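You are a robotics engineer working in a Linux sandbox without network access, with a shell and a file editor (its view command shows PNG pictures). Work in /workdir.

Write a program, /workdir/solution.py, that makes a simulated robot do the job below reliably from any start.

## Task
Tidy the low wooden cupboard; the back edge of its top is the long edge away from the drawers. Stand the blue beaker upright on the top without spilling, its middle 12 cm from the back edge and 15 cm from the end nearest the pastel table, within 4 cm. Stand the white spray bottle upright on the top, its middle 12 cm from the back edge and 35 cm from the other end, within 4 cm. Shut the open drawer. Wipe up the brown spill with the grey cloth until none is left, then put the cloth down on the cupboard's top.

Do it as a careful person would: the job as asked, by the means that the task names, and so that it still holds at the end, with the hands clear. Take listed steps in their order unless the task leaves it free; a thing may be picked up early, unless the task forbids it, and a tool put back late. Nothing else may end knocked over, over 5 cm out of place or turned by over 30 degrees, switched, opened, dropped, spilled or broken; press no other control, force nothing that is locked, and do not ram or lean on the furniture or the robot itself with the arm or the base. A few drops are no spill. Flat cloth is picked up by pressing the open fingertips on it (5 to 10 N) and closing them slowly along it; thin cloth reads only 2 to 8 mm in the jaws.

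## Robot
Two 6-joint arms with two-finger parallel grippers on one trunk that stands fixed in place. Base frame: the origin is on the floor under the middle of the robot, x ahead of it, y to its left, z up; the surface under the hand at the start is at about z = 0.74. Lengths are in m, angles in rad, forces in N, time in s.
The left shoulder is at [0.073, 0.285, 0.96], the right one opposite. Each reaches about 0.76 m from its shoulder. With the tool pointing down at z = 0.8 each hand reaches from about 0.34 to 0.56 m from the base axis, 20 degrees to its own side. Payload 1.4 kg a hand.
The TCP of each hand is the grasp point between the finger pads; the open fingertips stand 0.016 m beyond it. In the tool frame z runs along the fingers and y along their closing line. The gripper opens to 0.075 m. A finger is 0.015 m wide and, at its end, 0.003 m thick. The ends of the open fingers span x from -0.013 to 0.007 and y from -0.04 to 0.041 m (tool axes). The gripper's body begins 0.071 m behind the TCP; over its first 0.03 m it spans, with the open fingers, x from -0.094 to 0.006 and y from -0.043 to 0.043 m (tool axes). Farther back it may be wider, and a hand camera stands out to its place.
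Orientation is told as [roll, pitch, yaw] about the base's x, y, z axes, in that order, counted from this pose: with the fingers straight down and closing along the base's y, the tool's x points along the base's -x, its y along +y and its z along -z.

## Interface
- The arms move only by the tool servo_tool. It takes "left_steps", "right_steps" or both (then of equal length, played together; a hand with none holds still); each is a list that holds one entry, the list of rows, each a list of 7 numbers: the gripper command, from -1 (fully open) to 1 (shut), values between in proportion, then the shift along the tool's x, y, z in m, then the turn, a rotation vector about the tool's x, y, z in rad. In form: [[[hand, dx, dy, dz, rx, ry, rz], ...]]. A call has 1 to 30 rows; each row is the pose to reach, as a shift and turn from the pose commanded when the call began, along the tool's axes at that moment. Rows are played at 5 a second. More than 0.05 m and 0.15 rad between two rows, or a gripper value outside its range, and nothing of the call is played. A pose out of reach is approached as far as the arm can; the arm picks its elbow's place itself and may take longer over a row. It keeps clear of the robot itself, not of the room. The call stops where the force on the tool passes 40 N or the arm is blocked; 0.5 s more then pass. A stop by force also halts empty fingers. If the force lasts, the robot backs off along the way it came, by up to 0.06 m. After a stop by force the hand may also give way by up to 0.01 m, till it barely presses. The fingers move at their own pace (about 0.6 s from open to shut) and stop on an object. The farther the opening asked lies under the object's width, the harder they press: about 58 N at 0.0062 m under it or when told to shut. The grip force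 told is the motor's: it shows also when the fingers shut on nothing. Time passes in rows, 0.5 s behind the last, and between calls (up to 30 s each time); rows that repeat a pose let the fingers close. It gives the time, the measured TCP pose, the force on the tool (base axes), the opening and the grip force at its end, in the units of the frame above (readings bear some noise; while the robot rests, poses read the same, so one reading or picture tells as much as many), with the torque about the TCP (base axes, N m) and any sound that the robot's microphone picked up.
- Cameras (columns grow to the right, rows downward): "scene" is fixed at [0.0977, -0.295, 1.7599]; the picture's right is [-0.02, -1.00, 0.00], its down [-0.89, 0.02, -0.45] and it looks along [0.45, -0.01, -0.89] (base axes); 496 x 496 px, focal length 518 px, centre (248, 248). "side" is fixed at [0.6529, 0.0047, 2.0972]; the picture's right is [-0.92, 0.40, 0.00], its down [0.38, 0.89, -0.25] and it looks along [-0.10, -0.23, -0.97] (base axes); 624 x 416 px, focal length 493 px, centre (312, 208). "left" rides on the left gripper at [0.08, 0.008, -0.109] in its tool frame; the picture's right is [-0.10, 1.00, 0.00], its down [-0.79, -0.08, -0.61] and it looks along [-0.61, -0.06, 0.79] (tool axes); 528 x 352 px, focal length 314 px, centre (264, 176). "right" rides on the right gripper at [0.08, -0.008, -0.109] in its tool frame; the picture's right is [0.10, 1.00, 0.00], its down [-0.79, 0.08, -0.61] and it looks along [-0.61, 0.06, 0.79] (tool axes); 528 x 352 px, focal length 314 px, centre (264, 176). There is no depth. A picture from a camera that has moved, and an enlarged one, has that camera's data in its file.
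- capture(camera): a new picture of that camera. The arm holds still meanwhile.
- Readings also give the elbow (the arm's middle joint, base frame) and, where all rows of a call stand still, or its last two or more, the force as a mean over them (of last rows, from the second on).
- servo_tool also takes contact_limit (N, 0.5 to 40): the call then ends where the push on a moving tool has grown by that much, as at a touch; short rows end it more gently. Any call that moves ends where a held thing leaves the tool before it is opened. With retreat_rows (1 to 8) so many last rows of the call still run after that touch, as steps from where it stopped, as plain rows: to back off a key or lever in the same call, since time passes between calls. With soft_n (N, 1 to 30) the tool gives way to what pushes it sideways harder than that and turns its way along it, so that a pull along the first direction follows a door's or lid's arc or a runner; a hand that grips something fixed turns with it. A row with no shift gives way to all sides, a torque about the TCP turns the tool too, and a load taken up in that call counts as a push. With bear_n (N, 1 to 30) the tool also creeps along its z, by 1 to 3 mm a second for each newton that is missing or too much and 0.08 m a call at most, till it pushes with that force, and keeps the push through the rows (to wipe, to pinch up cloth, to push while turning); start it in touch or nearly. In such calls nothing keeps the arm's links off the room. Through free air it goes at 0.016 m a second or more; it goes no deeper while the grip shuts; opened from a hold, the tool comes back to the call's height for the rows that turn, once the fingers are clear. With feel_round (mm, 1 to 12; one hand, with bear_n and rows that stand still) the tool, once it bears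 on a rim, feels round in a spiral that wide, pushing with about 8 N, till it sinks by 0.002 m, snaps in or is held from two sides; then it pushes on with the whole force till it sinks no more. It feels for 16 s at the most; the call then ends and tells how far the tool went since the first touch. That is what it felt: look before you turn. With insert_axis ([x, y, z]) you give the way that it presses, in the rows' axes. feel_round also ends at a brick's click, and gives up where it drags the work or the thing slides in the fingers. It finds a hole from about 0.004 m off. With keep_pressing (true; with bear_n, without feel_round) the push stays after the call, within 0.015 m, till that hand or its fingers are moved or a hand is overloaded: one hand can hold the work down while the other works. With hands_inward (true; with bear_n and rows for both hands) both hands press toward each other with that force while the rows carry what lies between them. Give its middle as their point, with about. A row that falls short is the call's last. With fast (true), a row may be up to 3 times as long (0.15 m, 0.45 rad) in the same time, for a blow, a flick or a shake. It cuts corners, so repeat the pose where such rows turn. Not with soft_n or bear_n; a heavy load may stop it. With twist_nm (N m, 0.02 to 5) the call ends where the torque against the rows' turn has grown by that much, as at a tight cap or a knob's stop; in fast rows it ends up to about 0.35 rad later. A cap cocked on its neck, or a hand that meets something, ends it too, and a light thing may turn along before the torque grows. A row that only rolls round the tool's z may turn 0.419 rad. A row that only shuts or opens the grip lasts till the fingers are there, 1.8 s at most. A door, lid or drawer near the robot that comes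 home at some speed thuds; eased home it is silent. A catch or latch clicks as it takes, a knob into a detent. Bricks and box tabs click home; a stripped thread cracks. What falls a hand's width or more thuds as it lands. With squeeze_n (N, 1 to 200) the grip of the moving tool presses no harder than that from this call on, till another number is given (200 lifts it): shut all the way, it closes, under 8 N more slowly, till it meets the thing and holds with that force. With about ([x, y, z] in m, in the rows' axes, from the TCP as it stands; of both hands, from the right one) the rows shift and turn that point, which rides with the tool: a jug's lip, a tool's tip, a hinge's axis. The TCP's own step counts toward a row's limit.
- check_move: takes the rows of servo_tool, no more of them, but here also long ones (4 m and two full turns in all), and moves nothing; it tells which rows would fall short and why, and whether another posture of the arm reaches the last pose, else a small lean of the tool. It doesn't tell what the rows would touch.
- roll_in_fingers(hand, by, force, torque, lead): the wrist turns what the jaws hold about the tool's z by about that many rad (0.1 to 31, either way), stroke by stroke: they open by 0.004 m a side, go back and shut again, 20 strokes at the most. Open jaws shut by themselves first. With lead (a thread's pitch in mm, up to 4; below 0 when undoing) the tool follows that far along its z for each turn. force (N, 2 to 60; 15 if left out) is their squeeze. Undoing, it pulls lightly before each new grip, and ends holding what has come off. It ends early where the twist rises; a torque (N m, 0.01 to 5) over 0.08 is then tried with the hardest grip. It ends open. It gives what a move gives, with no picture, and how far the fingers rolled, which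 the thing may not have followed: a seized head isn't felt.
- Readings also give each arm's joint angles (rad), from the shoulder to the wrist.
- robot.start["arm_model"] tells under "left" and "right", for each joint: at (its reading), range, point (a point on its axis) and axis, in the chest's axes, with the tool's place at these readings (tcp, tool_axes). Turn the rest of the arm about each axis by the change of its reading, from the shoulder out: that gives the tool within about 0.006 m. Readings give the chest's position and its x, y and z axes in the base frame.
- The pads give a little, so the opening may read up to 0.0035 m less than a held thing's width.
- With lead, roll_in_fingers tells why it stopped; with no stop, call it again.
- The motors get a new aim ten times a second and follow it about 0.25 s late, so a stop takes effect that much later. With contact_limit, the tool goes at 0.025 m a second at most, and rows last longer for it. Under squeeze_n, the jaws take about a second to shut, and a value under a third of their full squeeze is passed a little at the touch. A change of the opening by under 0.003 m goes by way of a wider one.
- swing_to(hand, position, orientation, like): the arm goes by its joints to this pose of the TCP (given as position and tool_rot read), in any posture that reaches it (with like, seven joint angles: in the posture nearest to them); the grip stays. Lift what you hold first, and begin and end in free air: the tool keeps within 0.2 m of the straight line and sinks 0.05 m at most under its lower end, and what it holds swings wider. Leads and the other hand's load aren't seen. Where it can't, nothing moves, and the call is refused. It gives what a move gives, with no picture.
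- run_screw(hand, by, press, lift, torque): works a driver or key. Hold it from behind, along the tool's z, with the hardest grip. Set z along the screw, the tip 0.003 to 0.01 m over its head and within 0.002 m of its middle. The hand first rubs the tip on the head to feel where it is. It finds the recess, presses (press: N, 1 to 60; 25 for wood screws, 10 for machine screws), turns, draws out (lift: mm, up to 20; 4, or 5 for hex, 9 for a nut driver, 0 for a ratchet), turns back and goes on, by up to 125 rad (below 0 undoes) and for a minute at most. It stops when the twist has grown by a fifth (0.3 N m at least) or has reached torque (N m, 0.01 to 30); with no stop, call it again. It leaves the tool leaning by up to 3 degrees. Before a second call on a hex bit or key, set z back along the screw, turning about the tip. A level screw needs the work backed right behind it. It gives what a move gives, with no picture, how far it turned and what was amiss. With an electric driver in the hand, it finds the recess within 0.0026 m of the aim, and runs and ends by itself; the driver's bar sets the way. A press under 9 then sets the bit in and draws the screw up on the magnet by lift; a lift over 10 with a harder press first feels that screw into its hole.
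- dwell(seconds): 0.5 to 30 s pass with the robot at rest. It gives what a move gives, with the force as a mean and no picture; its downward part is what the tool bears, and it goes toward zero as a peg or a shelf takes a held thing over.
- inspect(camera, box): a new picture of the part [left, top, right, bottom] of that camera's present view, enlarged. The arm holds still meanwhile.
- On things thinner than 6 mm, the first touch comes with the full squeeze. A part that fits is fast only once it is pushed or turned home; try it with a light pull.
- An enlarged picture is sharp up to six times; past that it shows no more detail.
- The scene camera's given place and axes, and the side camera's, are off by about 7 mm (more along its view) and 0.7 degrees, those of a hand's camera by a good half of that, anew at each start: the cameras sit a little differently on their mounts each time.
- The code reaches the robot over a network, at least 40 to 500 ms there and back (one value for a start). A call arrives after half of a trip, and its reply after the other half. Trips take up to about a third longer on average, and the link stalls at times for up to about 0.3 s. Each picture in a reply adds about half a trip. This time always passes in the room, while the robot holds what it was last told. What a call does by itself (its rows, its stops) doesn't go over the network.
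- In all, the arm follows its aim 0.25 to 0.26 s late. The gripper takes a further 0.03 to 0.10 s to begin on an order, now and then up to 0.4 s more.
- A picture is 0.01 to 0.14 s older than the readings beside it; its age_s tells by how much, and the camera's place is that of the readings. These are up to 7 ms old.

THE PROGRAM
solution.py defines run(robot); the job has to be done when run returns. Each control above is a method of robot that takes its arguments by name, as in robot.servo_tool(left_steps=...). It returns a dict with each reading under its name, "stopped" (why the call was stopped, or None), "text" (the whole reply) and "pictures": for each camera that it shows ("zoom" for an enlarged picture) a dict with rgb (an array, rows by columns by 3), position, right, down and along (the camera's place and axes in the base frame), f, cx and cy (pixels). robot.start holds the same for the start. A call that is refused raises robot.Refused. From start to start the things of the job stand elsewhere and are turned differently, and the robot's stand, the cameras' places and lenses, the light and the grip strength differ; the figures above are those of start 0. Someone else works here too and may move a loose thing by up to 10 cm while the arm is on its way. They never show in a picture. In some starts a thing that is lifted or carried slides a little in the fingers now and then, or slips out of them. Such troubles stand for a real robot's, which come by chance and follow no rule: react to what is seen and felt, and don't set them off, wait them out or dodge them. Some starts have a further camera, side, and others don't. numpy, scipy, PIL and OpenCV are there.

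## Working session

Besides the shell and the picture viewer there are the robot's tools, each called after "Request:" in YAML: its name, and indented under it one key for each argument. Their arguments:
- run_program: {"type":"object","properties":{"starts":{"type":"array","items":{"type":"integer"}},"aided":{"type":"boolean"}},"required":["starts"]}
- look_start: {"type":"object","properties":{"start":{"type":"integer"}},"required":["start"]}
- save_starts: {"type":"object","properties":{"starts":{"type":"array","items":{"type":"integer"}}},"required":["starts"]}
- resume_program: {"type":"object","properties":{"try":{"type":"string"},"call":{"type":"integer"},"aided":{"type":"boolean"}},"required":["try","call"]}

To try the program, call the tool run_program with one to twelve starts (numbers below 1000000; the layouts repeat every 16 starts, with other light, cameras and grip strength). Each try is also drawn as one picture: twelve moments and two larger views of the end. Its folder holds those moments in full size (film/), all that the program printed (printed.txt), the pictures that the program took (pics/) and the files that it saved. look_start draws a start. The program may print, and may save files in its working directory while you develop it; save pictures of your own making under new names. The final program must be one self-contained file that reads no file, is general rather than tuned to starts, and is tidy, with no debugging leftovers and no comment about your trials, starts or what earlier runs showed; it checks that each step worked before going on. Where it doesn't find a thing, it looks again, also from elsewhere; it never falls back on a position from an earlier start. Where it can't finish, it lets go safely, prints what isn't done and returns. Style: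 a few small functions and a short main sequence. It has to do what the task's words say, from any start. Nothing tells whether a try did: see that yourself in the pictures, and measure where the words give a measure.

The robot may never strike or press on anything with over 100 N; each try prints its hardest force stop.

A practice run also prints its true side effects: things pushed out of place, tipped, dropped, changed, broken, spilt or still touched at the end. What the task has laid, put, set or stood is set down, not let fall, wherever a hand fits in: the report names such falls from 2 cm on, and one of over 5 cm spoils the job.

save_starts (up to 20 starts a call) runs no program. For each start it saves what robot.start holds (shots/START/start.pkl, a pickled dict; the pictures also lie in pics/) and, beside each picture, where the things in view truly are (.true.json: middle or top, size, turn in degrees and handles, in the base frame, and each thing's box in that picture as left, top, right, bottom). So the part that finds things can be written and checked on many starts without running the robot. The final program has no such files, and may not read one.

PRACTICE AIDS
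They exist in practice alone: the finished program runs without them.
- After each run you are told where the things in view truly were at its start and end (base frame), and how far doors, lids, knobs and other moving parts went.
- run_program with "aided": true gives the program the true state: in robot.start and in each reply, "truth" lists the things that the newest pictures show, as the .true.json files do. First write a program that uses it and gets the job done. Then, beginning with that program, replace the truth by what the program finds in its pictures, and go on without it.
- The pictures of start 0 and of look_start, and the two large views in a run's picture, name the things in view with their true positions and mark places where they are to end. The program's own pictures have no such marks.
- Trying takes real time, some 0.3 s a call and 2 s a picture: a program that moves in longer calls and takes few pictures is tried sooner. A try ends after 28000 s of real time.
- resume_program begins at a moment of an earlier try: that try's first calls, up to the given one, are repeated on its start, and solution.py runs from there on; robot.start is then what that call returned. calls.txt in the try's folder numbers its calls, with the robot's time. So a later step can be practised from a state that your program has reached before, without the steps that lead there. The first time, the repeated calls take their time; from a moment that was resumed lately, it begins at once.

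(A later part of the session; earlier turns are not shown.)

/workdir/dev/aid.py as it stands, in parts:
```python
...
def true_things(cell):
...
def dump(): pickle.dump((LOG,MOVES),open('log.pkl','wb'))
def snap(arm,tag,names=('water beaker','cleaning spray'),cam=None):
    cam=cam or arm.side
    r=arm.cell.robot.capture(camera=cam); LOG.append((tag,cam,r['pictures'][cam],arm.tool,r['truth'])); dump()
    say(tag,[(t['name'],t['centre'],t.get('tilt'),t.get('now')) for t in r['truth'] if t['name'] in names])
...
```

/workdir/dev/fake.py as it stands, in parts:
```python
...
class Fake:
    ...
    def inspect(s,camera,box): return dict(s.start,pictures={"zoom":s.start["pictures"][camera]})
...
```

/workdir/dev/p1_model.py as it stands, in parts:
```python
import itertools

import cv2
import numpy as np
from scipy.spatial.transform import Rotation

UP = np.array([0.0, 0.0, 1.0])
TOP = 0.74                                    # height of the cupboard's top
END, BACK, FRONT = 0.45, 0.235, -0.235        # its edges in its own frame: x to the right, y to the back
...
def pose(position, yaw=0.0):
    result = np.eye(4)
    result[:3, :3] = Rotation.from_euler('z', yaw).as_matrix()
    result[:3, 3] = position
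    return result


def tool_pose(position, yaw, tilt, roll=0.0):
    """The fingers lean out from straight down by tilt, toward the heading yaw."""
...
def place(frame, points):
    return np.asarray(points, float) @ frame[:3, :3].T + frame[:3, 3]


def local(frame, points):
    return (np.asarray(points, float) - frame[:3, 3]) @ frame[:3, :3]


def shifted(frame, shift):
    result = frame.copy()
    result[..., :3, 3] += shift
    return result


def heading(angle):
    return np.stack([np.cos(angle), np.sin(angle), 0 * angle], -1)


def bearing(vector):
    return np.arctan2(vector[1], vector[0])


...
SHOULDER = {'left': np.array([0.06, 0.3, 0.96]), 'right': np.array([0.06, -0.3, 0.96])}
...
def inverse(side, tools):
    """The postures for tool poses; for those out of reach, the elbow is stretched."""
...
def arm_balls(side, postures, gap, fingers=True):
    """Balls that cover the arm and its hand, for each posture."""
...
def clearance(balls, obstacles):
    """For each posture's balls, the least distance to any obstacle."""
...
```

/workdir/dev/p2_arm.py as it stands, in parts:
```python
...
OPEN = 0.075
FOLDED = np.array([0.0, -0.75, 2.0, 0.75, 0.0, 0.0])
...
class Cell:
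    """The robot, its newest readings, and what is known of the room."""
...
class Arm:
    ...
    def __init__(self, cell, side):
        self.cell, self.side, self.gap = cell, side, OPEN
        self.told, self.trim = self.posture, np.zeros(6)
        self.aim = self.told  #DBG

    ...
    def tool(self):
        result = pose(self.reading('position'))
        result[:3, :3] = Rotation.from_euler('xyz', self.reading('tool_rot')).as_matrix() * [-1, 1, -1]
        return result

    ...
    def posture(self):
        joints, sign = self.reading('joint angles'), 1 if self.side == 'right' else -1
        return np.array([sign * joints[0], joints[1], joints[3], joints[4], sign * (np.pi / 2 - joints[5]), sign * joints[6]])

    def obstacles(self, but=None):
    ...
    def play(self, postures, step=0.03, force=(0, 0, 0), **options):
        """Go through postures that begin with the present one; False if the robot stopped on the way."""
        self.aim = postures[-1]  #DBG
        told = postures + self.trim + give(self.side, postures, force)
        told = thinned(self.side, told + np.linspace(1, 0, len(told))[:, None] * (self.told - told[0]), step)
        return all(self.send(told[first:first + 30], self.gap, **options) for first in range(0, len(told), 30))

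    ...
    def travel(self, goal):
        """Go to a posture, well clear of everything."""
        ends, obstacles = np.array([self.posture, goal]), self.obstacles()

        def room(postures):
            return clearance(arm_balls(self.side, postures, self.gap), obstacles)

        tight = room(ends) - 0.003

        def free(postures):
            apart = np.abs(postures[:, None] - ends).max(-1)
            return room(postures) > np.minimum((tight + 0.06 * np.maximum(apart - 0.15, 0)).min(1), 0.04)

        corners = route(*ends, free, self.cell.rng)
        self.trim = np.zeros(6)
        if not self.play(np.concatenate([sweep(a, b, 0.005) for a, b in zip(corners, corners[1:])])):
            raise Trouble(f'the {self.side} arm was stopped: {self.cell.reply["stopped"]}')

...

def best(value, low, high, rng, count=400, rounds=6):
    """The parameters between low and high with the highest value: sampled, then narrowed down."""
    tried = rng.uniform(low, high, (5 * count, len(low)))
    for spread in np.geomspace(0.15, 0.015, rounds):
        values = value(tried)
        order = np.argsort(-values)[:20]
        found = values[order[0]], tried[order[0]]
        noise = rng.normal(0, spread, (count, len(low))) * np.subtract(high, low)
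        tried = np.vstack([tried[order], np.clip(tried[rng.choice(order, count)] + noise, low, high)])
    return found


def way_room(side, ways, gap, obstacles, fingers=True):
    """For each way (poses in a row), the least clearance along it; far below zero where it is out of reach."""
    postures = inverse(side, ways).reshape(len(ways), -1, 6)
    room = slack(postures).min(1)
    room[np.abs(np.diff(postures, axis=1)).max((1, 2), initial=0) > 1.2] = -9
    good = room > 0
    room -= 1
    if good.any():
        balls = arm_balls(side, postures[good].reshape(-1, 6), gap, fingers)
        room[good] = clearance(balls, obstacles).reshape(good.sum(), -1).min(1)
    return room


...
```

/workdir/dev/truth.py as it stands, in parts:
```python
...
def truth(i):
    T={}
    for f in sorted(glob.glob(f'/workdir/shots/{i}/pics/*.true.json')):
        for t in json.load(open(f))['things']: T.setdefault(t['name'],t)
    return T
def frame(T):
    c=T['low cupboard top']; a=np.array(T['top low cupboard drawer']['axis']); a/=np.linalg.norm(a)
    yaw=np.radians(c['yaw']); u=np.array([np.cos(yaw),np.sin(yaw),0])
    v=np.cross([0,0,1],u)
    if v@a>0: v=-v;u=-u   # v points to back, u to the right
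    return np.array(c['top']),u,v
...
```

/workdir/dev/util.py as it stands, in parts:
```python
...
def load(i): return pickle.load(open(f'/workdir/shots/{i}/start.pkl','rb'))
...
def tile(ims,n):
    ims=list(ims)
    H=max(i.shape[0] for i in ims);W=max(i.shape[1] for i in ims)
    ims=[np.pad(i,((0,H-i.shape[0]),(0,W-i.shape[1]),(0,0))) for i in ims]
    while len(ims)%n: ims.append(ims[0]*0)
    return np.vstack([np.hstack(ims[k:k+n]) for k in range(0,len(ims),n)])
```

View /workdir/dev/v.png

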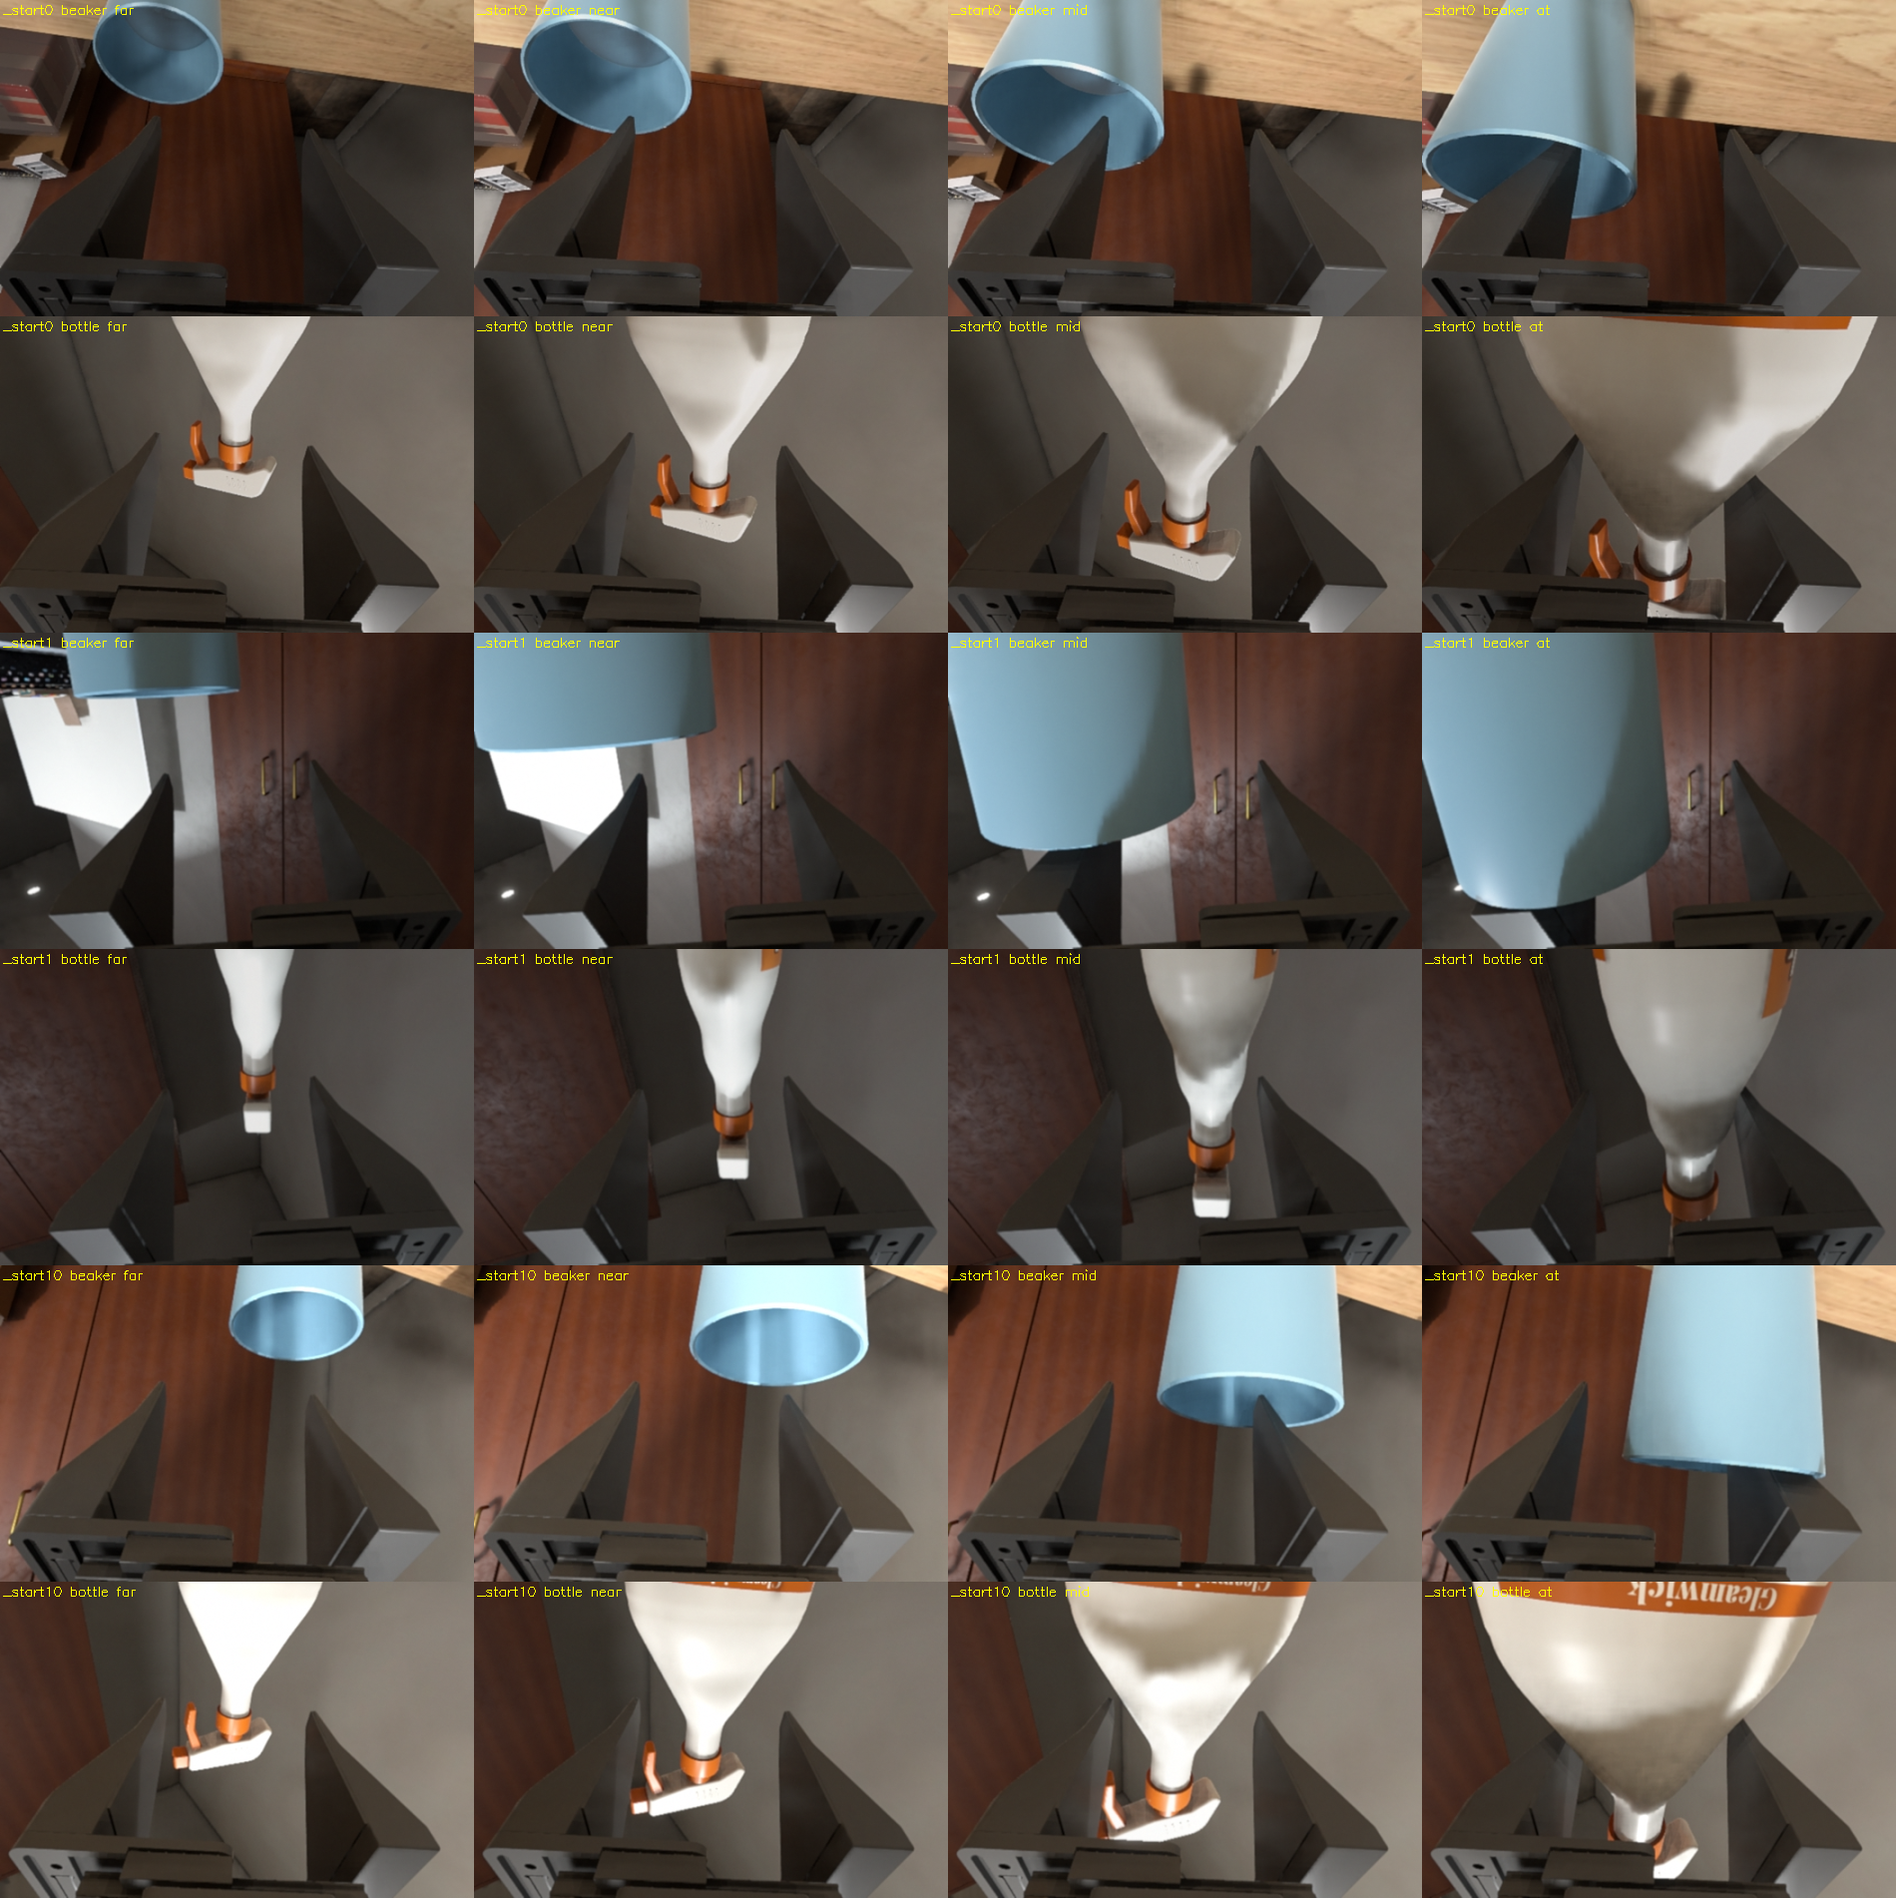

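```bash
cd /workdir/dev; cat > p3_see.py <<'E'


# ---------------------------------------------------------------- seeing
# A thing's shape is a list of convex parts (colour, corner points); the bottle's nozzle points along its x.

def rings(*levels):
    """Corner points of a round part; a level is (height, half length, half width)."""
    around = heading(np.linspace(0, 2 * np.pi, 28, endpoint=False))
    return np.vstack([around * [long, wide, 0] + height * UP for height, long, wide in levels])


def slab(half, *profile):
    return np.array([[x, y, z] for x, z in profile for y in (-half, half)])


BODY = np.array([[0.0, 0.05, 0.028], [0.105, 0.052, 0.029], [0.125, 0.046, 0.026], [0.15, 0.032, 0.021],
                 [0.18, 0.014, 0.014], [0.205, 0.013, 0.013]])
SHAPES = {
    'beaker': [('blue', rings((0, 0.04, 0.04), (0.13, 0.0445, 0.0445)))],
    'bottle': [('white', rings(*pair)) for pair in zip(BODY, BODY[1:])] + [
        ('orange', rings((0.205, 0.016, 0.016), (0.223, 0.016, 0.016))),
        ('white', slab(0.012, (-0.04, 0.235), (0.045, 0.24), (0.045, 0.262), (-0.025, 0.27))),
        ('orange', slab(0.007, (0.045, 0.243), (0.058, 0.243), (0.058, 0.258), (0.045, 0.258))),
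        ('orange', slab(0.006, (0.035, 0.2), (0.042, 0.2), (0.043, 0.24), (0.033, 0.24)))],
    'sponge': [('green', slab(0.03, (-0.045, 0.008), (0.045, 0.008), (0.045, 0.03), (-0.045, 0.03)))]}


def project(picture, points):
    seen = np.asarray(points) - picture['position']
    depth = np.maximum(seen @ picture['along'], 0.01)
    return np.stack([picture['cx'] - 0.5 + picture['f'] * (seen @ picture['right']) / depth,
                     picture['cy'] - 0.5 + picture['f'] * (seen @ picture['down']) / depth], -1)


def sample(picture, image, points):
    """An image's values where points show in the picture; nan outside it."""
    pixels = project(picture, points)
    return ndimage.map_coordinates(image, [pixels[..., 1], pixels[..., 0]], order=1, cval=np.nan)


def blur(image, pixels):
    return cv2.GaussianBlur(image, (0, 0), pixels)


def ramp(values, low, high):
    return np.clip((values - low) / (high - low), 0, 1)


def colours(picture):
    """For each colour, how much every pixel looks like it, from 0 to 1."""
    red, green, blue = np.log(blur(np.float32(picture['rgb']), 0.8) + 8).transpose(2, 0, 1)
    lit = ramp(green, 3.2, 3.9)
    return {'wood': np.exp(-((red - green - 0.16) / 0.13) ** 4 - ((green - blue - 0.26) / 0.17) ** 4) * ramp(green, 3.9, 4.8),
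            'blue': ramp(blue - red, -0.05, 0.25) * lit,
            'green': ramp(green - np.maximum(red, blue), 0.05, 0.25) * lit,
            'orange': ramp(red - blue, 0.5, 1.3) * ramp(red, 4.0, 4.9),
            'white': ramp(blue - np.abs(red - blue - 0.06), 3.9, 5.4)}


def top_match(picture, wood, frames, rim):
    """How well the cupboard's top fits in these frames: wood on it, none beyond its back edge and its ends."""
    edge = np.vstack([np.linspace((-END, BACK, 0), (END, BACK, 0), 40)]
                     + [np.linspace((x, FRONT, 0), (x, BACK, 0), 20) for x in (-END, END)])
    out = rim * np.repeat([(0, 1, 0), (-1, 0, 0), (1, 0, 0)], (40, 20, 20), 0)
    face = np.mgrid[-0.4:0.4:10j, -0.2:0.2:5j, 0:1].reshape(3, -1).T
    inner, outer, within = (sample(picture, wood, points @ frames[:, :3, :3].transpose(0, 2, 1) + frames[:, None, :3, 3])
                            for points in (edge - out, edge + out, face))
    return np.nan_to_num(inner - outer).mean(1) + 20 * rim * np.nan_to_num(within).mean(1)


def find_top(picture, rng):
    """The frame of the cupboard's top, and how well it fits. The robot stands on the drawers' side."""
    wood = colours(picture)['wood']

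    def frames(p):
        return pose(np.column_stack([p[:, :2], np.full(len(p), TOP)]), np.arctan2(p[:, 1], p[:, 0]) - np.pi / 2 + p[:, 2])

    rough = blur(wood, 4)
    _, found = best(lambda p: top_match(picture, rough, frames(p), 0.035), (-0.2, -1, -1.2), (1, 1, 1.2), rng, 1500, 10)
    span = np.array([0.04, 0.04, 0.08])
    match, found = best(lambda p: top_match(picture, wood, frames(p), 0.006), found - span, found + span, rng, 150, 10)
    return frames(found[None])[0], match


def painted(picture, shape, frame):
    """For each pixel, the number of the shape's part that shows there, counted from 1."""
    canvas = np.zeros(picture['rgb'].shape[:2], np.uint8)
    corners = [place(frame, points) for _, points in shape]
    for part in np.argsort([-np.linalg.norm(points.mean(0) - picture['position']) for points in corners]):
        cv2.fillConvexPoly(canvas, cv2.convexHull(np.int32(16 * project(picture, corners[part]))), int(part) + 1, shift=4)
    return canvas


def fit(picture, name, frame, spans, rng, pivot=None):
    """The frame near this one (by spans of shift and turn) where a thing's outline lies on its colours' edges."""
    shape, maps = SHAPES[name], colours(picture)
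    pivot = frame[:3, 3] if pivot is None else pivot
    metre = picture['f'] / np.linalg.norm(pivot - picture['position'])
    found, spans = np.zeros(6), np.array(spans)

    def moved(p):
        result = pose(pivot + p[:3])
        result[:3, :3] = Rotation.from_rotvec(p[3:]).as_matrix()
        return result @ shifted(frame, -pivot)

    for width, reach in ((0.004, 1.0), (0.001, 0.3)):
        edges = {colour: blur(maps[colour], width * metre) - blur(maps[colour], 3 * width * metre) for colour, _ in shape}
        layers = np.stack([0 * maps['blue']] + [edges[colour] for colour, _ in shape]).reshape(len(shape) + 1, -1)

        def value(p):
            parts = painted(picture, shape, moved(p)).ravel()
            pixels = np.flatnonzero(parts)
            return layers[parts[pixels], pixels].sum() / (width * metre ** 2) - 0.002 * np.sum((p / np.maximum(spans, 1e-9)) ** 2)

        match, found = best(lambda tried: np.array([value(p) for p in tried]), found - reach * spans, found + reach * spans, rng, 50, 12)
    return moved(found), match


def spot(picture, name, top):
    """The place on the top where a thing's colours are strongest."""
    shape, maps = SHAPES[name], colours(picture)
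    places = place(top, np.mgrid[-END:END:0.005, FRONT:BACK:0.005, 0:1].reshape(3, -1).T)
    strength = 1.0
    for colour, points in shape[:6]:
        strength *= 0.05 + np.nan_to_num(sample(picture, blur(maps[colour], 0.006 * picture['f']), places + points.mean(0) * UP))
    return places[np.argmax(strength)]
E
python - <<'E'
s=open('/workdir/dev/p1_model.py').read()
s=s.replace('''    result = np.eye(4)
    result[:3, :3] = Rotation.from_euler('z', yaw).as_matrix()
    result[:3, 3] = position
    return result
''','''    return tool_pose(position, yaw, np.pi)
''').replace("import itertools\n\nimport cv2\nimport numpy as np\n","import cv2\nimport numpy as np\nfrom scipy import ndimage\n")
open('/workdir/dev/p1_model.py','w').write(s)
s=open('/workdir/dev/p2_arm.py').read()
old=s[s.index("def best("):s.index("def way_room")]
s=s.replace(old,'''def best(value, low, high, rng, count=400, rounds=8):
    """The highest value and its parameters between low and high: sampled, then narrowed down."""
    tried = rng.uniform(low, high, (4 * count, len(low)))
    values = value(tried)
    for spread in np.geomspace(0.1, 0.004, rounds):
        order = np.argsort(-values)[:max(count // 15, 10)]
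        base, one, other = tried[rng.choice(order, (3, count))]
        fresh = np.clip(base + 0.6 * (one - other) + rng.normal(0, spread, base.shape) * np.subtract(high, low), low, high)
        tried, values = np.vstack([tried[order], fresh]), np.append(values[order], value(fresh))
    return values.max(), tried[values.argmax()]


''')
open('/workdir/dev/p2_arm.py','w').write(s)
E
cat > vis.py <<'E'
import sys,time,pickle
for f in ('p1_model.py','p2_arm.py','p3_see.py'): exec(open('/workdir/dev/'+f).read())
from util import load,tile,rect
from truth import truth
np.set_printoptions(precision=3,suppress=True,linewidth=200)
def topof(T):
    c=T['low cupboard top']; yaw=np.radians(c['yaw']); o=np.array(c['top'])
    if heading(yaw+np.pi/2)@o<0: yaw+=np.pi
    return pose(o-0.008*heading(yaw+np.pi/2),yaw)
def true_frames(T):
    fl=lambda p:np.array([p[0],p[1],TOP]); R={}
    if 'water beaker' in T: R['beaker']=pose(fl(T['water beaker']['centre']))
    if 'cleaning spray' in T:
        y=np.radians(T['cleaning spray']['yaw'])+np.pi; R['bottle']=pose(fl(T['cleaning spray']['centre'])-0.003*heading(y),y)
    if 'sponge' in T: R['sponge']=pose(fl(T['sponge']['centre']))
    return R
def overlay(p,name,F,k=1):
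    im=cv2.resize(np.ascontiguousarray(p['rgb'][:,:,::-1]),None,fx=k,fy=k,interpolation=cv2.INTER_CUBIC)
    q=dict(p,rgb=im,f=p['f']*k,cx=p['cx']*k,cy=p['cy']*k); c=painted(q,SHAPES[name],F)
    col=np.array([0]+[1+(cc=='orange') for cc,_ in SHAPES[name]],np.uint8)[c]
    im[cv2.morphologyEx(col,cv2.MORPH_GRADIENT,np.ones((2,2),np.uint8))>0]=(0,255,0); return im
E
cat > t_top.py <<'E'
exec(open('vis.py').read())
rng=np.random.default_rng(0)
for i in range(36):
    s=load(i); T=truth(i); t0=topof(T); p=s['pictures']['scene']; t=time.time()
    top,m=find_top(p,rng); d=np.linalg.inv(t0)@top; R=true_frames(T)
    print(i,round(m,2),(1000*d[:2,3]).round(),round(np.degrees(bearing(d[:3,0])),1),[(n,(1000*(local(top,spot(p,n,top))-local(t0,R[n][:3,3]))[:2]).round()) for n in R],round(time.time()-t,1))
E
python t_top.py
```

```text
0 0.62 [5. 2.] 0.2 [('beaker', array([ 9., 40.])), ('bottle', array([ 5., -8.])), ('sponge', array([-16.,   7.]))] 1.6
1 0.73 [  7. -12.] 0.2 [('beaker', array([ 2., 40.])), ('bottle', array([14., -1.])), ('sponge', array([5., 6.]))] 1.4
2 0.55 [ 3. 19.] 1.0 [('beaker', array([-11.,  41.])), ('bottle', array([ 26., -40.])), ('sponge', array([18., -4.]))] 1.4
3 0.79 [ 0. 28.] 0.0 [('beaker', array([39., 29.])), ('bottle', array([ -9., -18.])), ('sponge', array([-4.,  1.]))] 1.5
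4 0.71 [-5. -0.] -0.7 [('beaker', array([14., 55.])), ('bottle', array([-3., -7.])), ('sponge', array([-18.,  32.]))] 1.6
5 0.66 [-16.  13.] -0.5 [('beaker', array([14., 36.])), ('bottle', array([ 6., -4.])), ('sponge', array([35., 12.]))] 1.6
6 0.71 [-1.  0.] -0.1 [('beaker', array([36., 41.])), ('bottle', array([  3., -10.])), ('sponge', array([5., 2.]))] 1.4
7 0.69 [  1. -11.] 0.2 [('beaker', array([-3., 50.])), ('bottle', array([ 7., -1.])), ('sponge', array([-10.,   5.]))] 1.5
8 0.73 [-8. -9.] -0.7 [('beaker', array([-11.,  38.])), ('bottle', array([ 8., -8.])), ('sponge', array([-15.,   3.]))] 1.5
9 0.59 [9. 0.] -0.2 [('beaker', array([-10.,  44.])), ('bottle', array([  80., -122.])), ('sponge', array([-5.,  2.]))] 1.5
10 0.54 [-11.  -9.] 0.8 [('beaker', array([-9., 37.])), ('bottle', array([  6., -15.])), ('sponge', array([27., -3.]))] 1.6
11 0.73 [  5. -14.] -0.0 [('beaker', array([ 0., 20.])), ('bottle', array([ 5., -1.])), ('sponge', array([1., 7.]))] 1.7
12 0.62 [-19.  -7.] -0.1 [('beaker', array([-13.,  45.])), ('bottle', array([12., -7.])), ('sponge', array([-19.,   2.]))] 1.6
13 0.64 [ -0. -26.] -0.3 [('beaker', array([13., 46.])), ('bottle', array([ 0., -4.])), ('sponge', array([26., 22.]))] 1.6
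14 0.53 [-8.  9.] -0.1 [('beaker', array([-8., 25.])), ('bottle', array([ 1., -7.])), ('sponge', array([ 0., 17.]))] 1.6
15 0.51 [-4. -8.] -0.0 [('beaker', array([ 5., 45.])), ('bottle', array([ 4., -6.])), ('sponge', array([20.,  7.]))] 1.6
16 0.61 [-15.  17.] 0.1 [('beaker', array([14., 40.])), ('bottle', array([  6., -12.])), ('sponge', array([-576., -198.]))] 1.5
17 0.79 [ 8. -4.] -0.2 [('beaker', array([ 2., 40.])), ('bottle', array([19., -6.])), ('sponge', array([-15.,   6.]))] 1.4
18 0.93 [3. 2.] -0.3 [('beaker', array([ 9., 36.])), ('bottle', array([ 26., -35.])), ('sponge', array([-2.,  1.]))] 1.5
19 0.81 [  4. -21.] 0.7 [('beaker', array([14., 54.])), ('bottle', array([-4., -3.])), ('sponge', array([-4.,  6.]))] 1.5
20 0.33 [ -4. -96.] 1.2 [('beaker', array([ 4., 80.])), ('bottle', array([ 2., 88.])), ('sponge', array([-18., 107.]))] 1.6
21 0.66 [19. 16.] 0.2 [('beaker', array([24., 31.])), ('bottle', array([-4., -9.])), ('sponge', array([-745., -198.]))] 1.5
22 0.49 [-19.  -6.] 0.2 [('beaker', array([-4., 36.])), ('bottle', array([  8., -10.])), ('sponge', array([-5.,  7.]))] 1.5
23 0.82 [-20. -10.] 0.4 [('beaker', array([ 7., 45.])), ('bottle', array([ 7., -6.])), ('sponge', array([-10.,   5.]))] 1.7
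24 0.88 [ -8. -12.] 0.6 [('beaker', array([34., 33.])), ('bottle', array([ 3., -8.])), ('sponge', array([-5.,  3.]))] 1.6
25 0.7 [ 3. 10.] -0.7 [('beaker', array([ 5., 39.])), ('bottle', array([-9., -7.])), ('sponge', array([16.,  2.]))] 1.5
26 0.71 [-5. -9.] 0.2 [('beaker', array([11., 42.])), ('bottle', array([  6., -10.])), ('sponge', array([-38.,  32.]))] 1.5
27 0.61 [-10.  14.] 0.4 [('beaker', array([ 0., 30.])), ('bottle', array([10., -6.])), ('sponge', array([-19.,   2.]))] 1.5
28 0.7 [-20.   8.] -0.4 [('beaker', array([-3., 44.])), ('bottle', array([12., -7.])), ('sponge', array([-4.,  2.]))] 1.6
29 0.63 [ 6. -1.] 1.0 [('beaker', array([ 8., 41.])), ('bottle', array([ 0., -4.])), ('sponge', array([26., 22.]))] 1.6
30 0.57 [-16.  -3.] -0.3 [('beaker', array([-8., 40.])), ('bottle', array([ 6., -2.])), ('sponge', array([-15.,  17.]))] 1.6
31 0.69 [-6. 14.] 0.3 [('beaker', array([20., 50.])), ('bottle', array([ -0., -16.])), ('sponge', array([10.,  2.]))] 1.7
32 0.66 [18.  7.] -0.3 [('beaker', array([-1., 50.])), ('bottle', array([ 5., -8.])), ('sponge', array([-1., 12.]))] 1.5
33 0.65 [15.  0.] 0.8 [('beaker', array([-23.,  40.])), ('bottle', array([14., -6.])), ('sponge', array([-15.,   1.]))] 1.6
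34 0.67 [35. -6.] 0.7 [('beaker', array([19., 41.])), ('bottle', array([ 11., -35.])), ('sponge', array([-12.,  -4.]))] 1.4
35 0.83 [ -5. -22.] 0.4 [('beaker', array([ 9., 38.])), ('bottle', array([-14.,  67.])), ('sponge', array([12.,  7.]))] 1.6
```

```bash
cd /workdir/dev; cat > t_hand.py <<'E'
exec(open('vis.py').read())
rng=np.random.default_rng(0); ims=[]; keep=[]
for f in sys.argv[2:]:
    LOG=pickle.load(open(f'/workdir/runs/{f}/log.pkl','rb')); LOG=LOG[0] if isinstance(LOG,tuple) else LOG
    T={}
    for tag,cam,p,tool,tr in LOG:
        T.update({t['name']:t for t in tr})
        w=tag.split()
        if len(w)==2 and w[0] in sys.argv[1] and w[1] in('far','near','mid'):
            n=w[0]; F=true_frames(T)[n]; piv=F[:3,3]+(0.12 if n=='beaker' else 0.168)*UP; t=time.time()
            G,m=fit(p,n,F,[.03,.03,.03,.1,.1,.2 if n=='bottle' else 0],rng,piv)
            d=place(G,local(F,piv))-piv; r=Rotation.from_matrix(G[:3,:3]@F[:3,:3].T).as_rotvec()
            print(f,tag,round(m,3),(1000*d).round(),np.degrees(r).round(1),round(time.time()-t,1)); ims.append(overlay(p,n,G)); keep.append((f,tag,p,G,piv))
cv2.imwrite('v.png',tile(ims,3)); pickle.dump(keep,open('keep.pkl','wb'))
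E
python t_hand.py beaker 010_start0 010_start1 010_start10; cp v.png v2.png; python t_hand.py bottle 010_start0 010_start1 010_start10
```

```text
010_start0 beaker far 0.155 [  2. -20.  15.] [-3.9  0.6  0. ] 2.7
010_start0 beaker near 0.145 [ -1. -18.  13.] [-4.7 -0.4  0. ] 3.0
010_start0 beaker mid 0.134 [ -1. -17.  11.] [-5.7 -1.5  0. ] 3.5
010_start1 beaker far 0.113 [-0.  3. 19.] [ 3.  -3.2  0. ] 2.7
010_start1 beaker near 0.091 [-1.  3. 16.] [ 3.1 -0.3  0. ] 3.1
010_start1 beaker mid 0.133 [-3.  2. 17.] [ 2.4 -1.8  0. ] 4.2
010_start10 beaker far 0.148 [  7. -11.  21.] [ 0.4 -3.6  0. ] 2.8
010_start10 beaker near 0.142 [  4. -16.  18.] [ 0.3 -4.2  0. ] 3.1
010_start10 beaker mid 0.157 [  1. -15.  17.] [ 0.  -4.4  0. ] 3.2
010_start0 bottle far 0.199 [-17.  -4.  29.] [-6.7 -3.6 -8. ] 4.5
010_start0 bottle near 0.188 [-20.  -2.  20.] [-4.1 -6.4 -0.9] 5.1
010_start0 bottle mid 0.175 [-15.  -0.  21.] [-3.8 -6.1 -2.1] 5.5
010_start1 bottle far 0.172 [-14.   3.  33.] [ 4.1  0.4 -0.2] 4.2
010_start1 bottle near 0.183 [-13.   4.  32.] [ 2.9  0.9 -0.7] 4.7
010_start1 bottle mid 0.147 [-13.   4.  31.] [2.9 0.5 1.1] 4.4
010_start10 bottle far 0.23 [-26.   3.  26.] [ 1.5 -4.6 -4.3] 4.6
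010_start10 bottle near 0.226 [-26.   1.  19.] [ 2.  -4.4 -2.8] 5.0
010_start10 bottle mid 0.194 [-18.  -1.  21.] [ 0.6 -4.2  5.7] 5.6
```

View /workdir/dev/v.png

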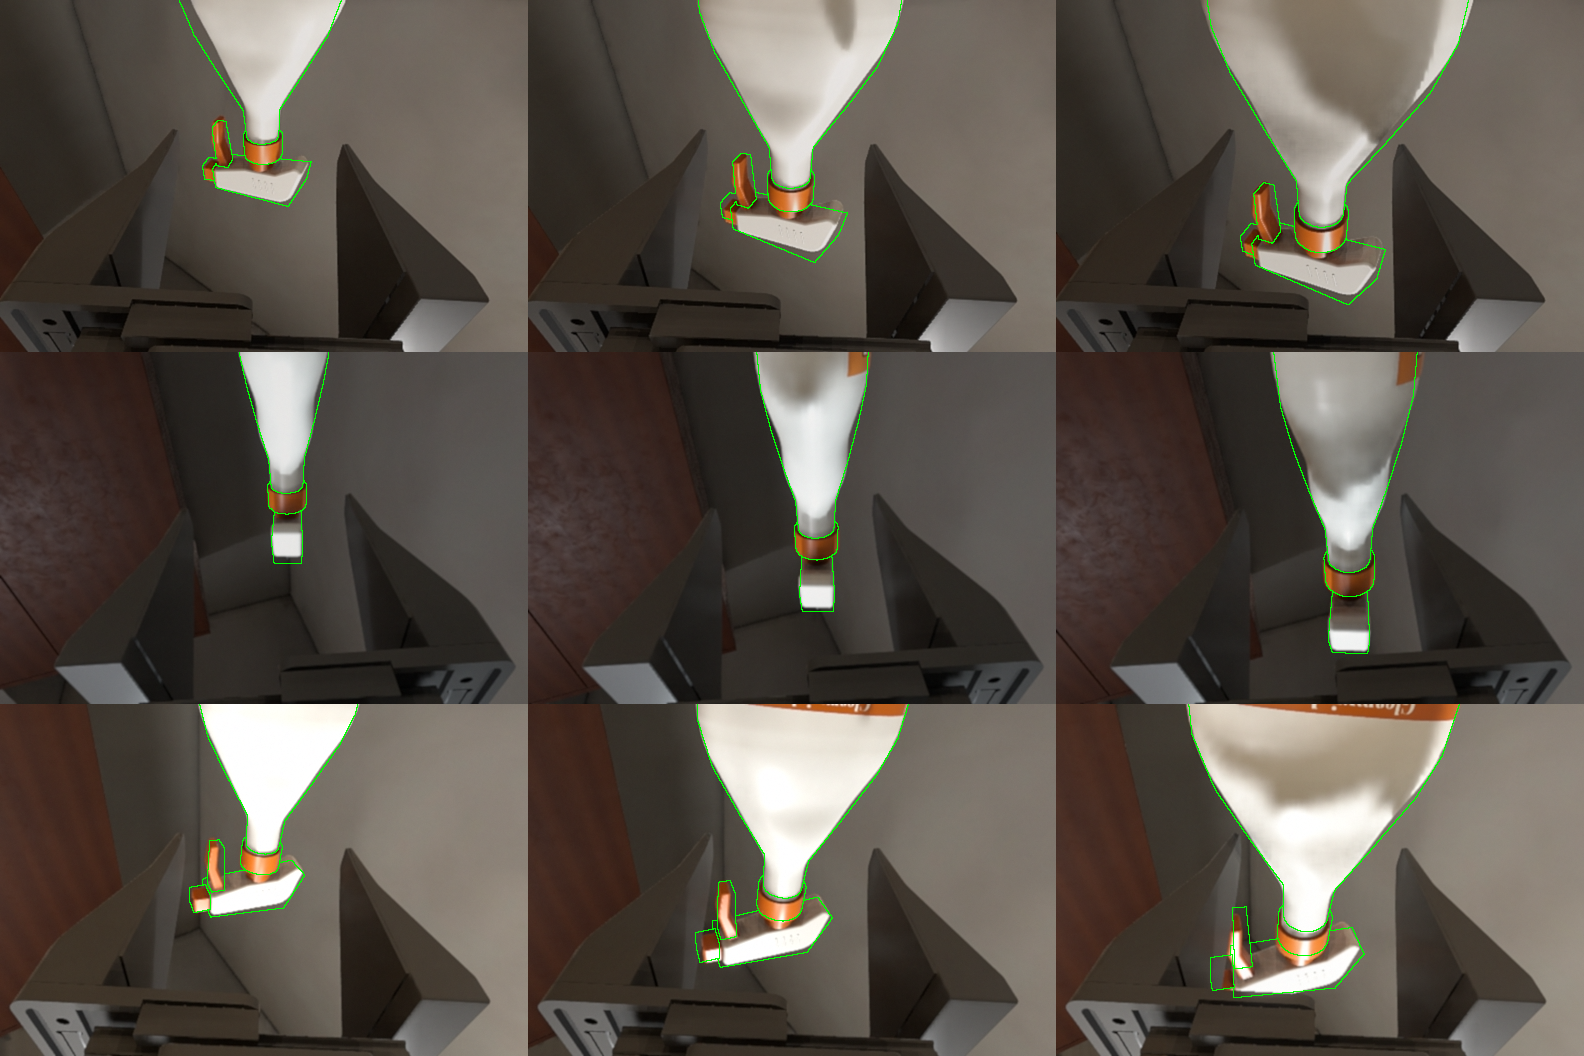

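```bash
cd /workdir/dev; cat > t_shape.py <<'E'
exec(open('vis.py').read())
keep=pickle.load(open('keep.pkl','rb'))
Z=[0.085,0.105,0.125,0.145,0.165,0.18,0.19,0.205]
x0=np.array([.052,.052,.046,.035,.023,.014,.013,.013, .029,.029,.026,.022,.0175,.014,.013,.013, .205,.223,.016, -.04,.235,.045,.24,.262,-.025,.012, .243,.258,.007, .035,.042,.2,.043,.033,.006])
def shape(x):
    B=np.column_stack([Z,x[:8],x[8:16]]); B=np.vstack([[0,B[0,1],B[0,2]],B]); B[-1,0]=x[16]
    return [('white',rings(*pair)) for pair in zip(B,B[1:])]+[('orange',rings((x[16],x[18],x[18]),(x[17],x[18],x[18]))),
      ('white',slab(x[25],(x[19],x[20]),(x[21],x[22]),(x[21],x[23]),(x[24],0.27))),
      ('orange',slab(x[28],(x[21],x[26]),(0.058,x[26]),(0.058,x[27]),(x[21],x[27]))),
      ('orange',slab(x[34],(x[29],x[31]),(x[30],x[31]),(x[32],0.24),(x[33],0.24)))]
V=[]
for f,tag,p,G,piv in keep:
    maps=colours(p); m=p['f']/np.linalg.norm(piv-p['position']); w=0.0008
    e={c:blur(maps[c],w*m)-blur(maps[c],3*w*m) for c in('white','orange')}
    V.append([f,p,np.stack([0*e['white']]+[e[c] for c,_ in shape(x0)]).reshape(13,-1),w*m*m])
F={f:(G,piv) for f,tag,p,G,piv in keep if 'near' in tag}
def mv(G,piv,q):
    r=pose(piv+q[:3]); r[:3,:3]=Rotation.from_rotvec(q[3:]*6).as_matrix(); return r@shifted(G,-piv)
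def sc(v,S,G):
    parts=painted(v[1],S,G).ravel(); px=np.flatnonzero(parts); return v[2][parts[px],px].sum()/v[3]
Q={f:np.zeros(6) for f in F}; x=x0.copy(); rng=np.random.default_rng(0)
tot=lambda x,fs:(lambda S:sum(sc(v,S,mv(*F[v[0]],Q[v[0]])) for v in V if v[0] in fs))(shape(x))
for it in range(9):
    st=0.002*0.8**it
    for f in F:
        def val(P):
            S=shape(x); return np.array([sum(sc(v,S,mv(*F[f],q)) for v in V if v[0]==f) for q in P])
        b=tot(x,[f]); m,q=best(val,Q[f]-3*st,Q[f]+3*st,rng,25,10)
        if m>b: Q[f]=q
    b=tot(x,F)
    for k in list(range(len(x)))*2:
        for s in(st,-st):
            y=x.copy(); y[k]+=s; c=tot(y,F)
            if c>b+3e-4: x,b=y,c; break
    print(it,b,flush=True)
print((x*1000).round(1)); print({f:(1000*(F[f][0][:3,3]*0+Q[f][:3])).round() for f in F})
SHAPES['bottle']=shape(x); cv2.imwrite('v.png',tile([overlay(v[1],'bottle',mv(*F[v[0]],Q[v[0]])) for v in V],3))
E
python t_shape.py
```

```text
0 1.613166558809265
1 1.7379644846770073
2 1.814271251438827
3 1.864680594244164
4 1.8879375300837693
5 1.898234939744634
6 1.9089379772981736
7 1.9163495736777958
8 1.9168125697342522
[ 58.8  54.3  43.7  33.   22.   14.   13.   13.   29.9  29.   24.   20.4  19.5  14.   13.5  13.  208.6 234.6  16.  -43.1 231.   43.8 224.7 265.9 -24.3  12.  249.4 265.5   5.2  40.9  45.  200.   45.
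  33.6   7.3]
{'010_start0': array([15.,  2., 13.]), '010_start1': array([-1.,  0., -3.]), '010_start10': array([15., -1., 17.])}
```

View /workdir/dev/v.png

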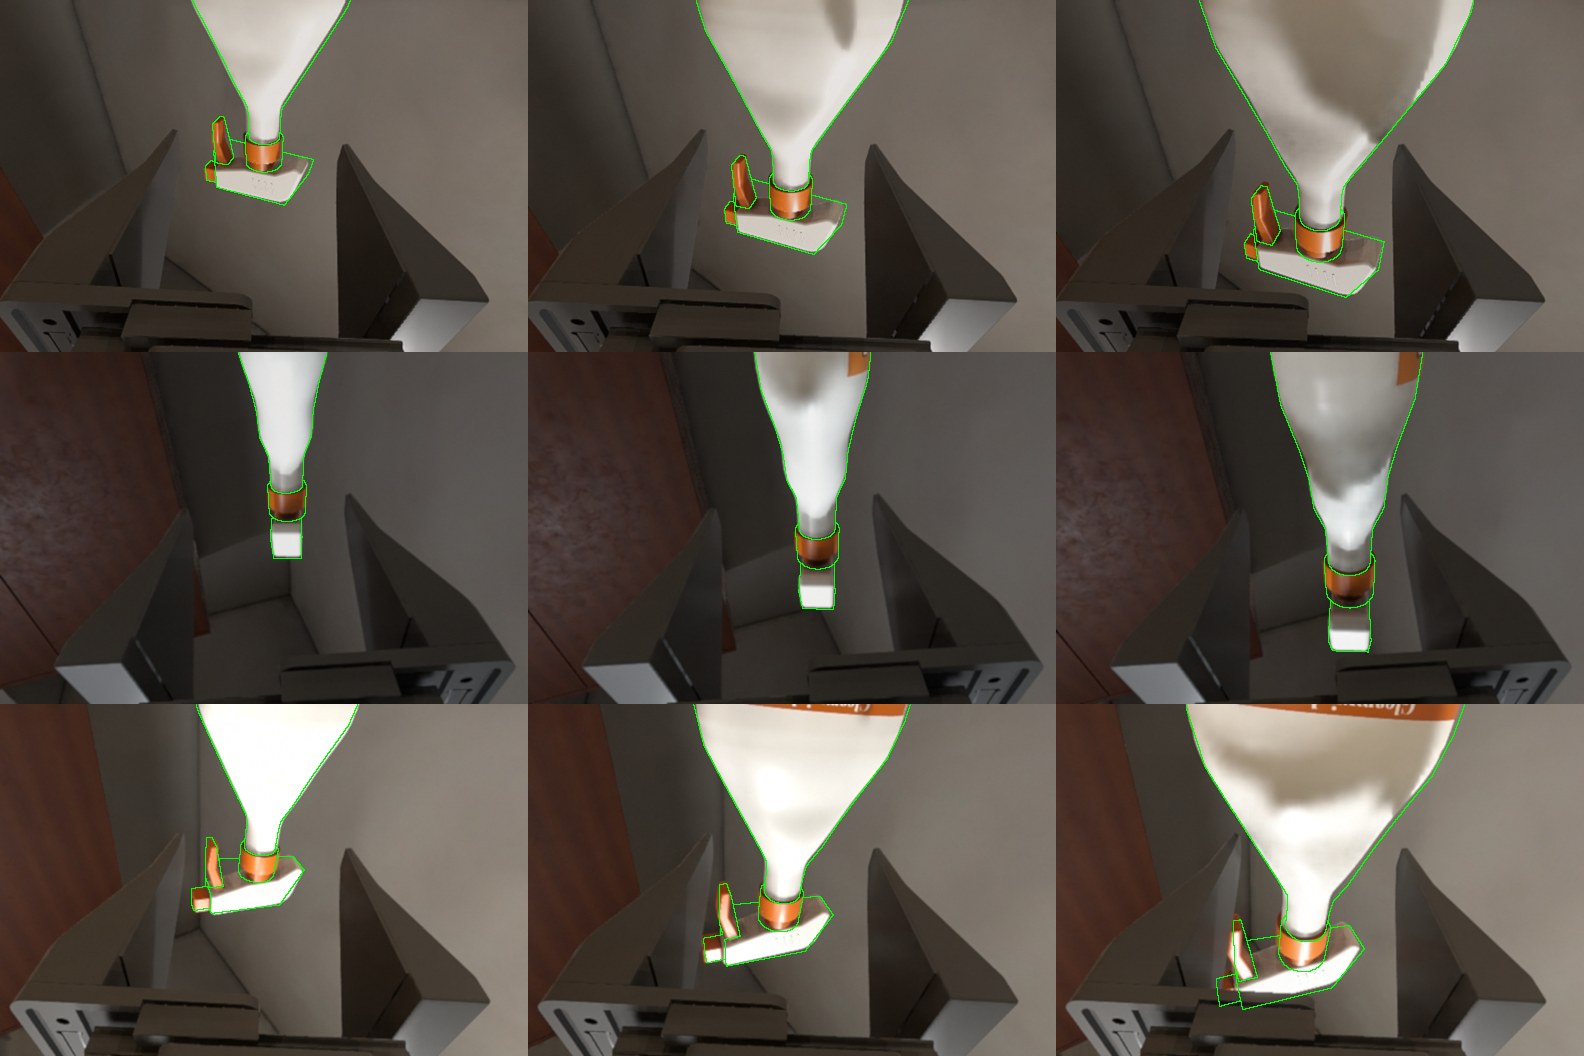

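```bash
cd /workdir/dev; cat > p4_look.py <<'E'


def hidden(picture, balls, points):
    """For each posture's balls, the share of the points that they hide from a camera."""
    rays = points - picture['position']
    rays /= np.linalg.norm(rays, axis=1, keepdims=True)
    centres = balls[..., :3] - picture['position']
    apart = (centres ** 2).sum(-1)[..., None] - (centres @ rays.T) ** 2
    return (apart < (balls[..., 3:] + 0.02) ** 2).any(-2).mean(-1)


def park(arm):
    """Fold an arm where it is clear of everything and hides least of the cupboard's top."""
    cell = arm.cell
    postures = FOLDED + np.linspace(-2.2, 2.2, 23)[:, None] * np.eye(6)[0]
    balls = arm_balls(arm.side, postures, OPEN)
    points = place(cell.top, np.mgrid[-END:END:19j, FRONT:BACK:9j, 0:0.15:2j].reshape(3, -1).T)
    cost = hidden(cell.robot.start['pictures']['scene'], balls, points) + 0.004 * np.abs(postures[:, 0] - arm.posture[0])
    goal = postures[np.argmin(cost + (clearance(balls, arm.obstacles()) < 0.06))]
    if np.abs(goal - arm.posture).max() > 0.1:
        arm.travel(goal)


def close_up(cell, camera, picture, points):
    """An enlarged picture of the part of a view that shows these points."""
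    pixels = project(picture, points)
    middle, half = (pixels.max(0) + pixels.min(0)) / 2, np.ptp(pixels, axis=0).max() / 2
    size = picture['rgb'].shape[1::-1]
    box = [*np.clip(middle - half, 0, np.subtract(size, 20)), *np.clip(middle + half, 20, size)]
    return cell.robot.inspect(camera=camera, box=[int(edge) for edge in box])['pictures']['zoom']
E
sed -i '/^def park(arm): arm.travel/d' aid.py
python - <<'E'
s=open('/workdir/dev/p2_arm.py').read()
s=s.replace("        self.trim = np.zeros(6)\n        if not self.play(np.conc","        self.told, self.trim = self.posture, np.zeros(6)\n        if not self.play(np.conc")
open('/workdir/dev/p2_arm.py','w').write(s)
E
cat > exp12.py <<'E'
def run(robot):
    cell=Cell(robot); true_things(cell)
    for arm in cell.arms: park(arm)
    T=true_things(cell); pic=LOG[-1][2]; tr=list(T.values())
    for cam in ('scene','side'):
        if cam not in robot.start['pictures']: continue
        for n in ('bottle','beaker'):
            pts=place(cell.things[n],np.vstack([q for _,q in SHAPES[n]])*[1.8,1.8,1.1])
            LOG.append((n+' zoom',cam,close_up(cell,cam,robot.start['pictures'][cam],pts),None,tr))
    B=cell.things['bottle'][:3,3]; arm=min(cell.arms,key=lambda a:np.linalg.norm(B-SHOULDER[a.side])); b=bearing(B-SHOULDER[arm.side])
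    for off in (-0.55,0.45):
        for d in (0.2,0.23,0.26,0.17):
            W=tool_pose(B-d*heading(b+off)+0.17*UP,b+off,0.85)
            if way_room(arm.side,W[None,None],OPEN,arm.obstacles())[0]>0.02:
                arm.travel(inverse(arm.side,W)[0]); snap(arm,'bottle whole'); break
    dump()
E
cat p1_model.py p2_arm.py p3_see.py p4_look.py aid.py exp12.py > ../solution.py; python fake.py 0 1 3 5 20 2>&1 | tail; grep -c whole trace.txt; rm trace.txt
```

```text
0 0.2 s rows 88 
1 0.2 s rows 53 
3 0.3 s rows 65 
5 0.3 s rows 72 
20 0.3 s rows 77 
10
```

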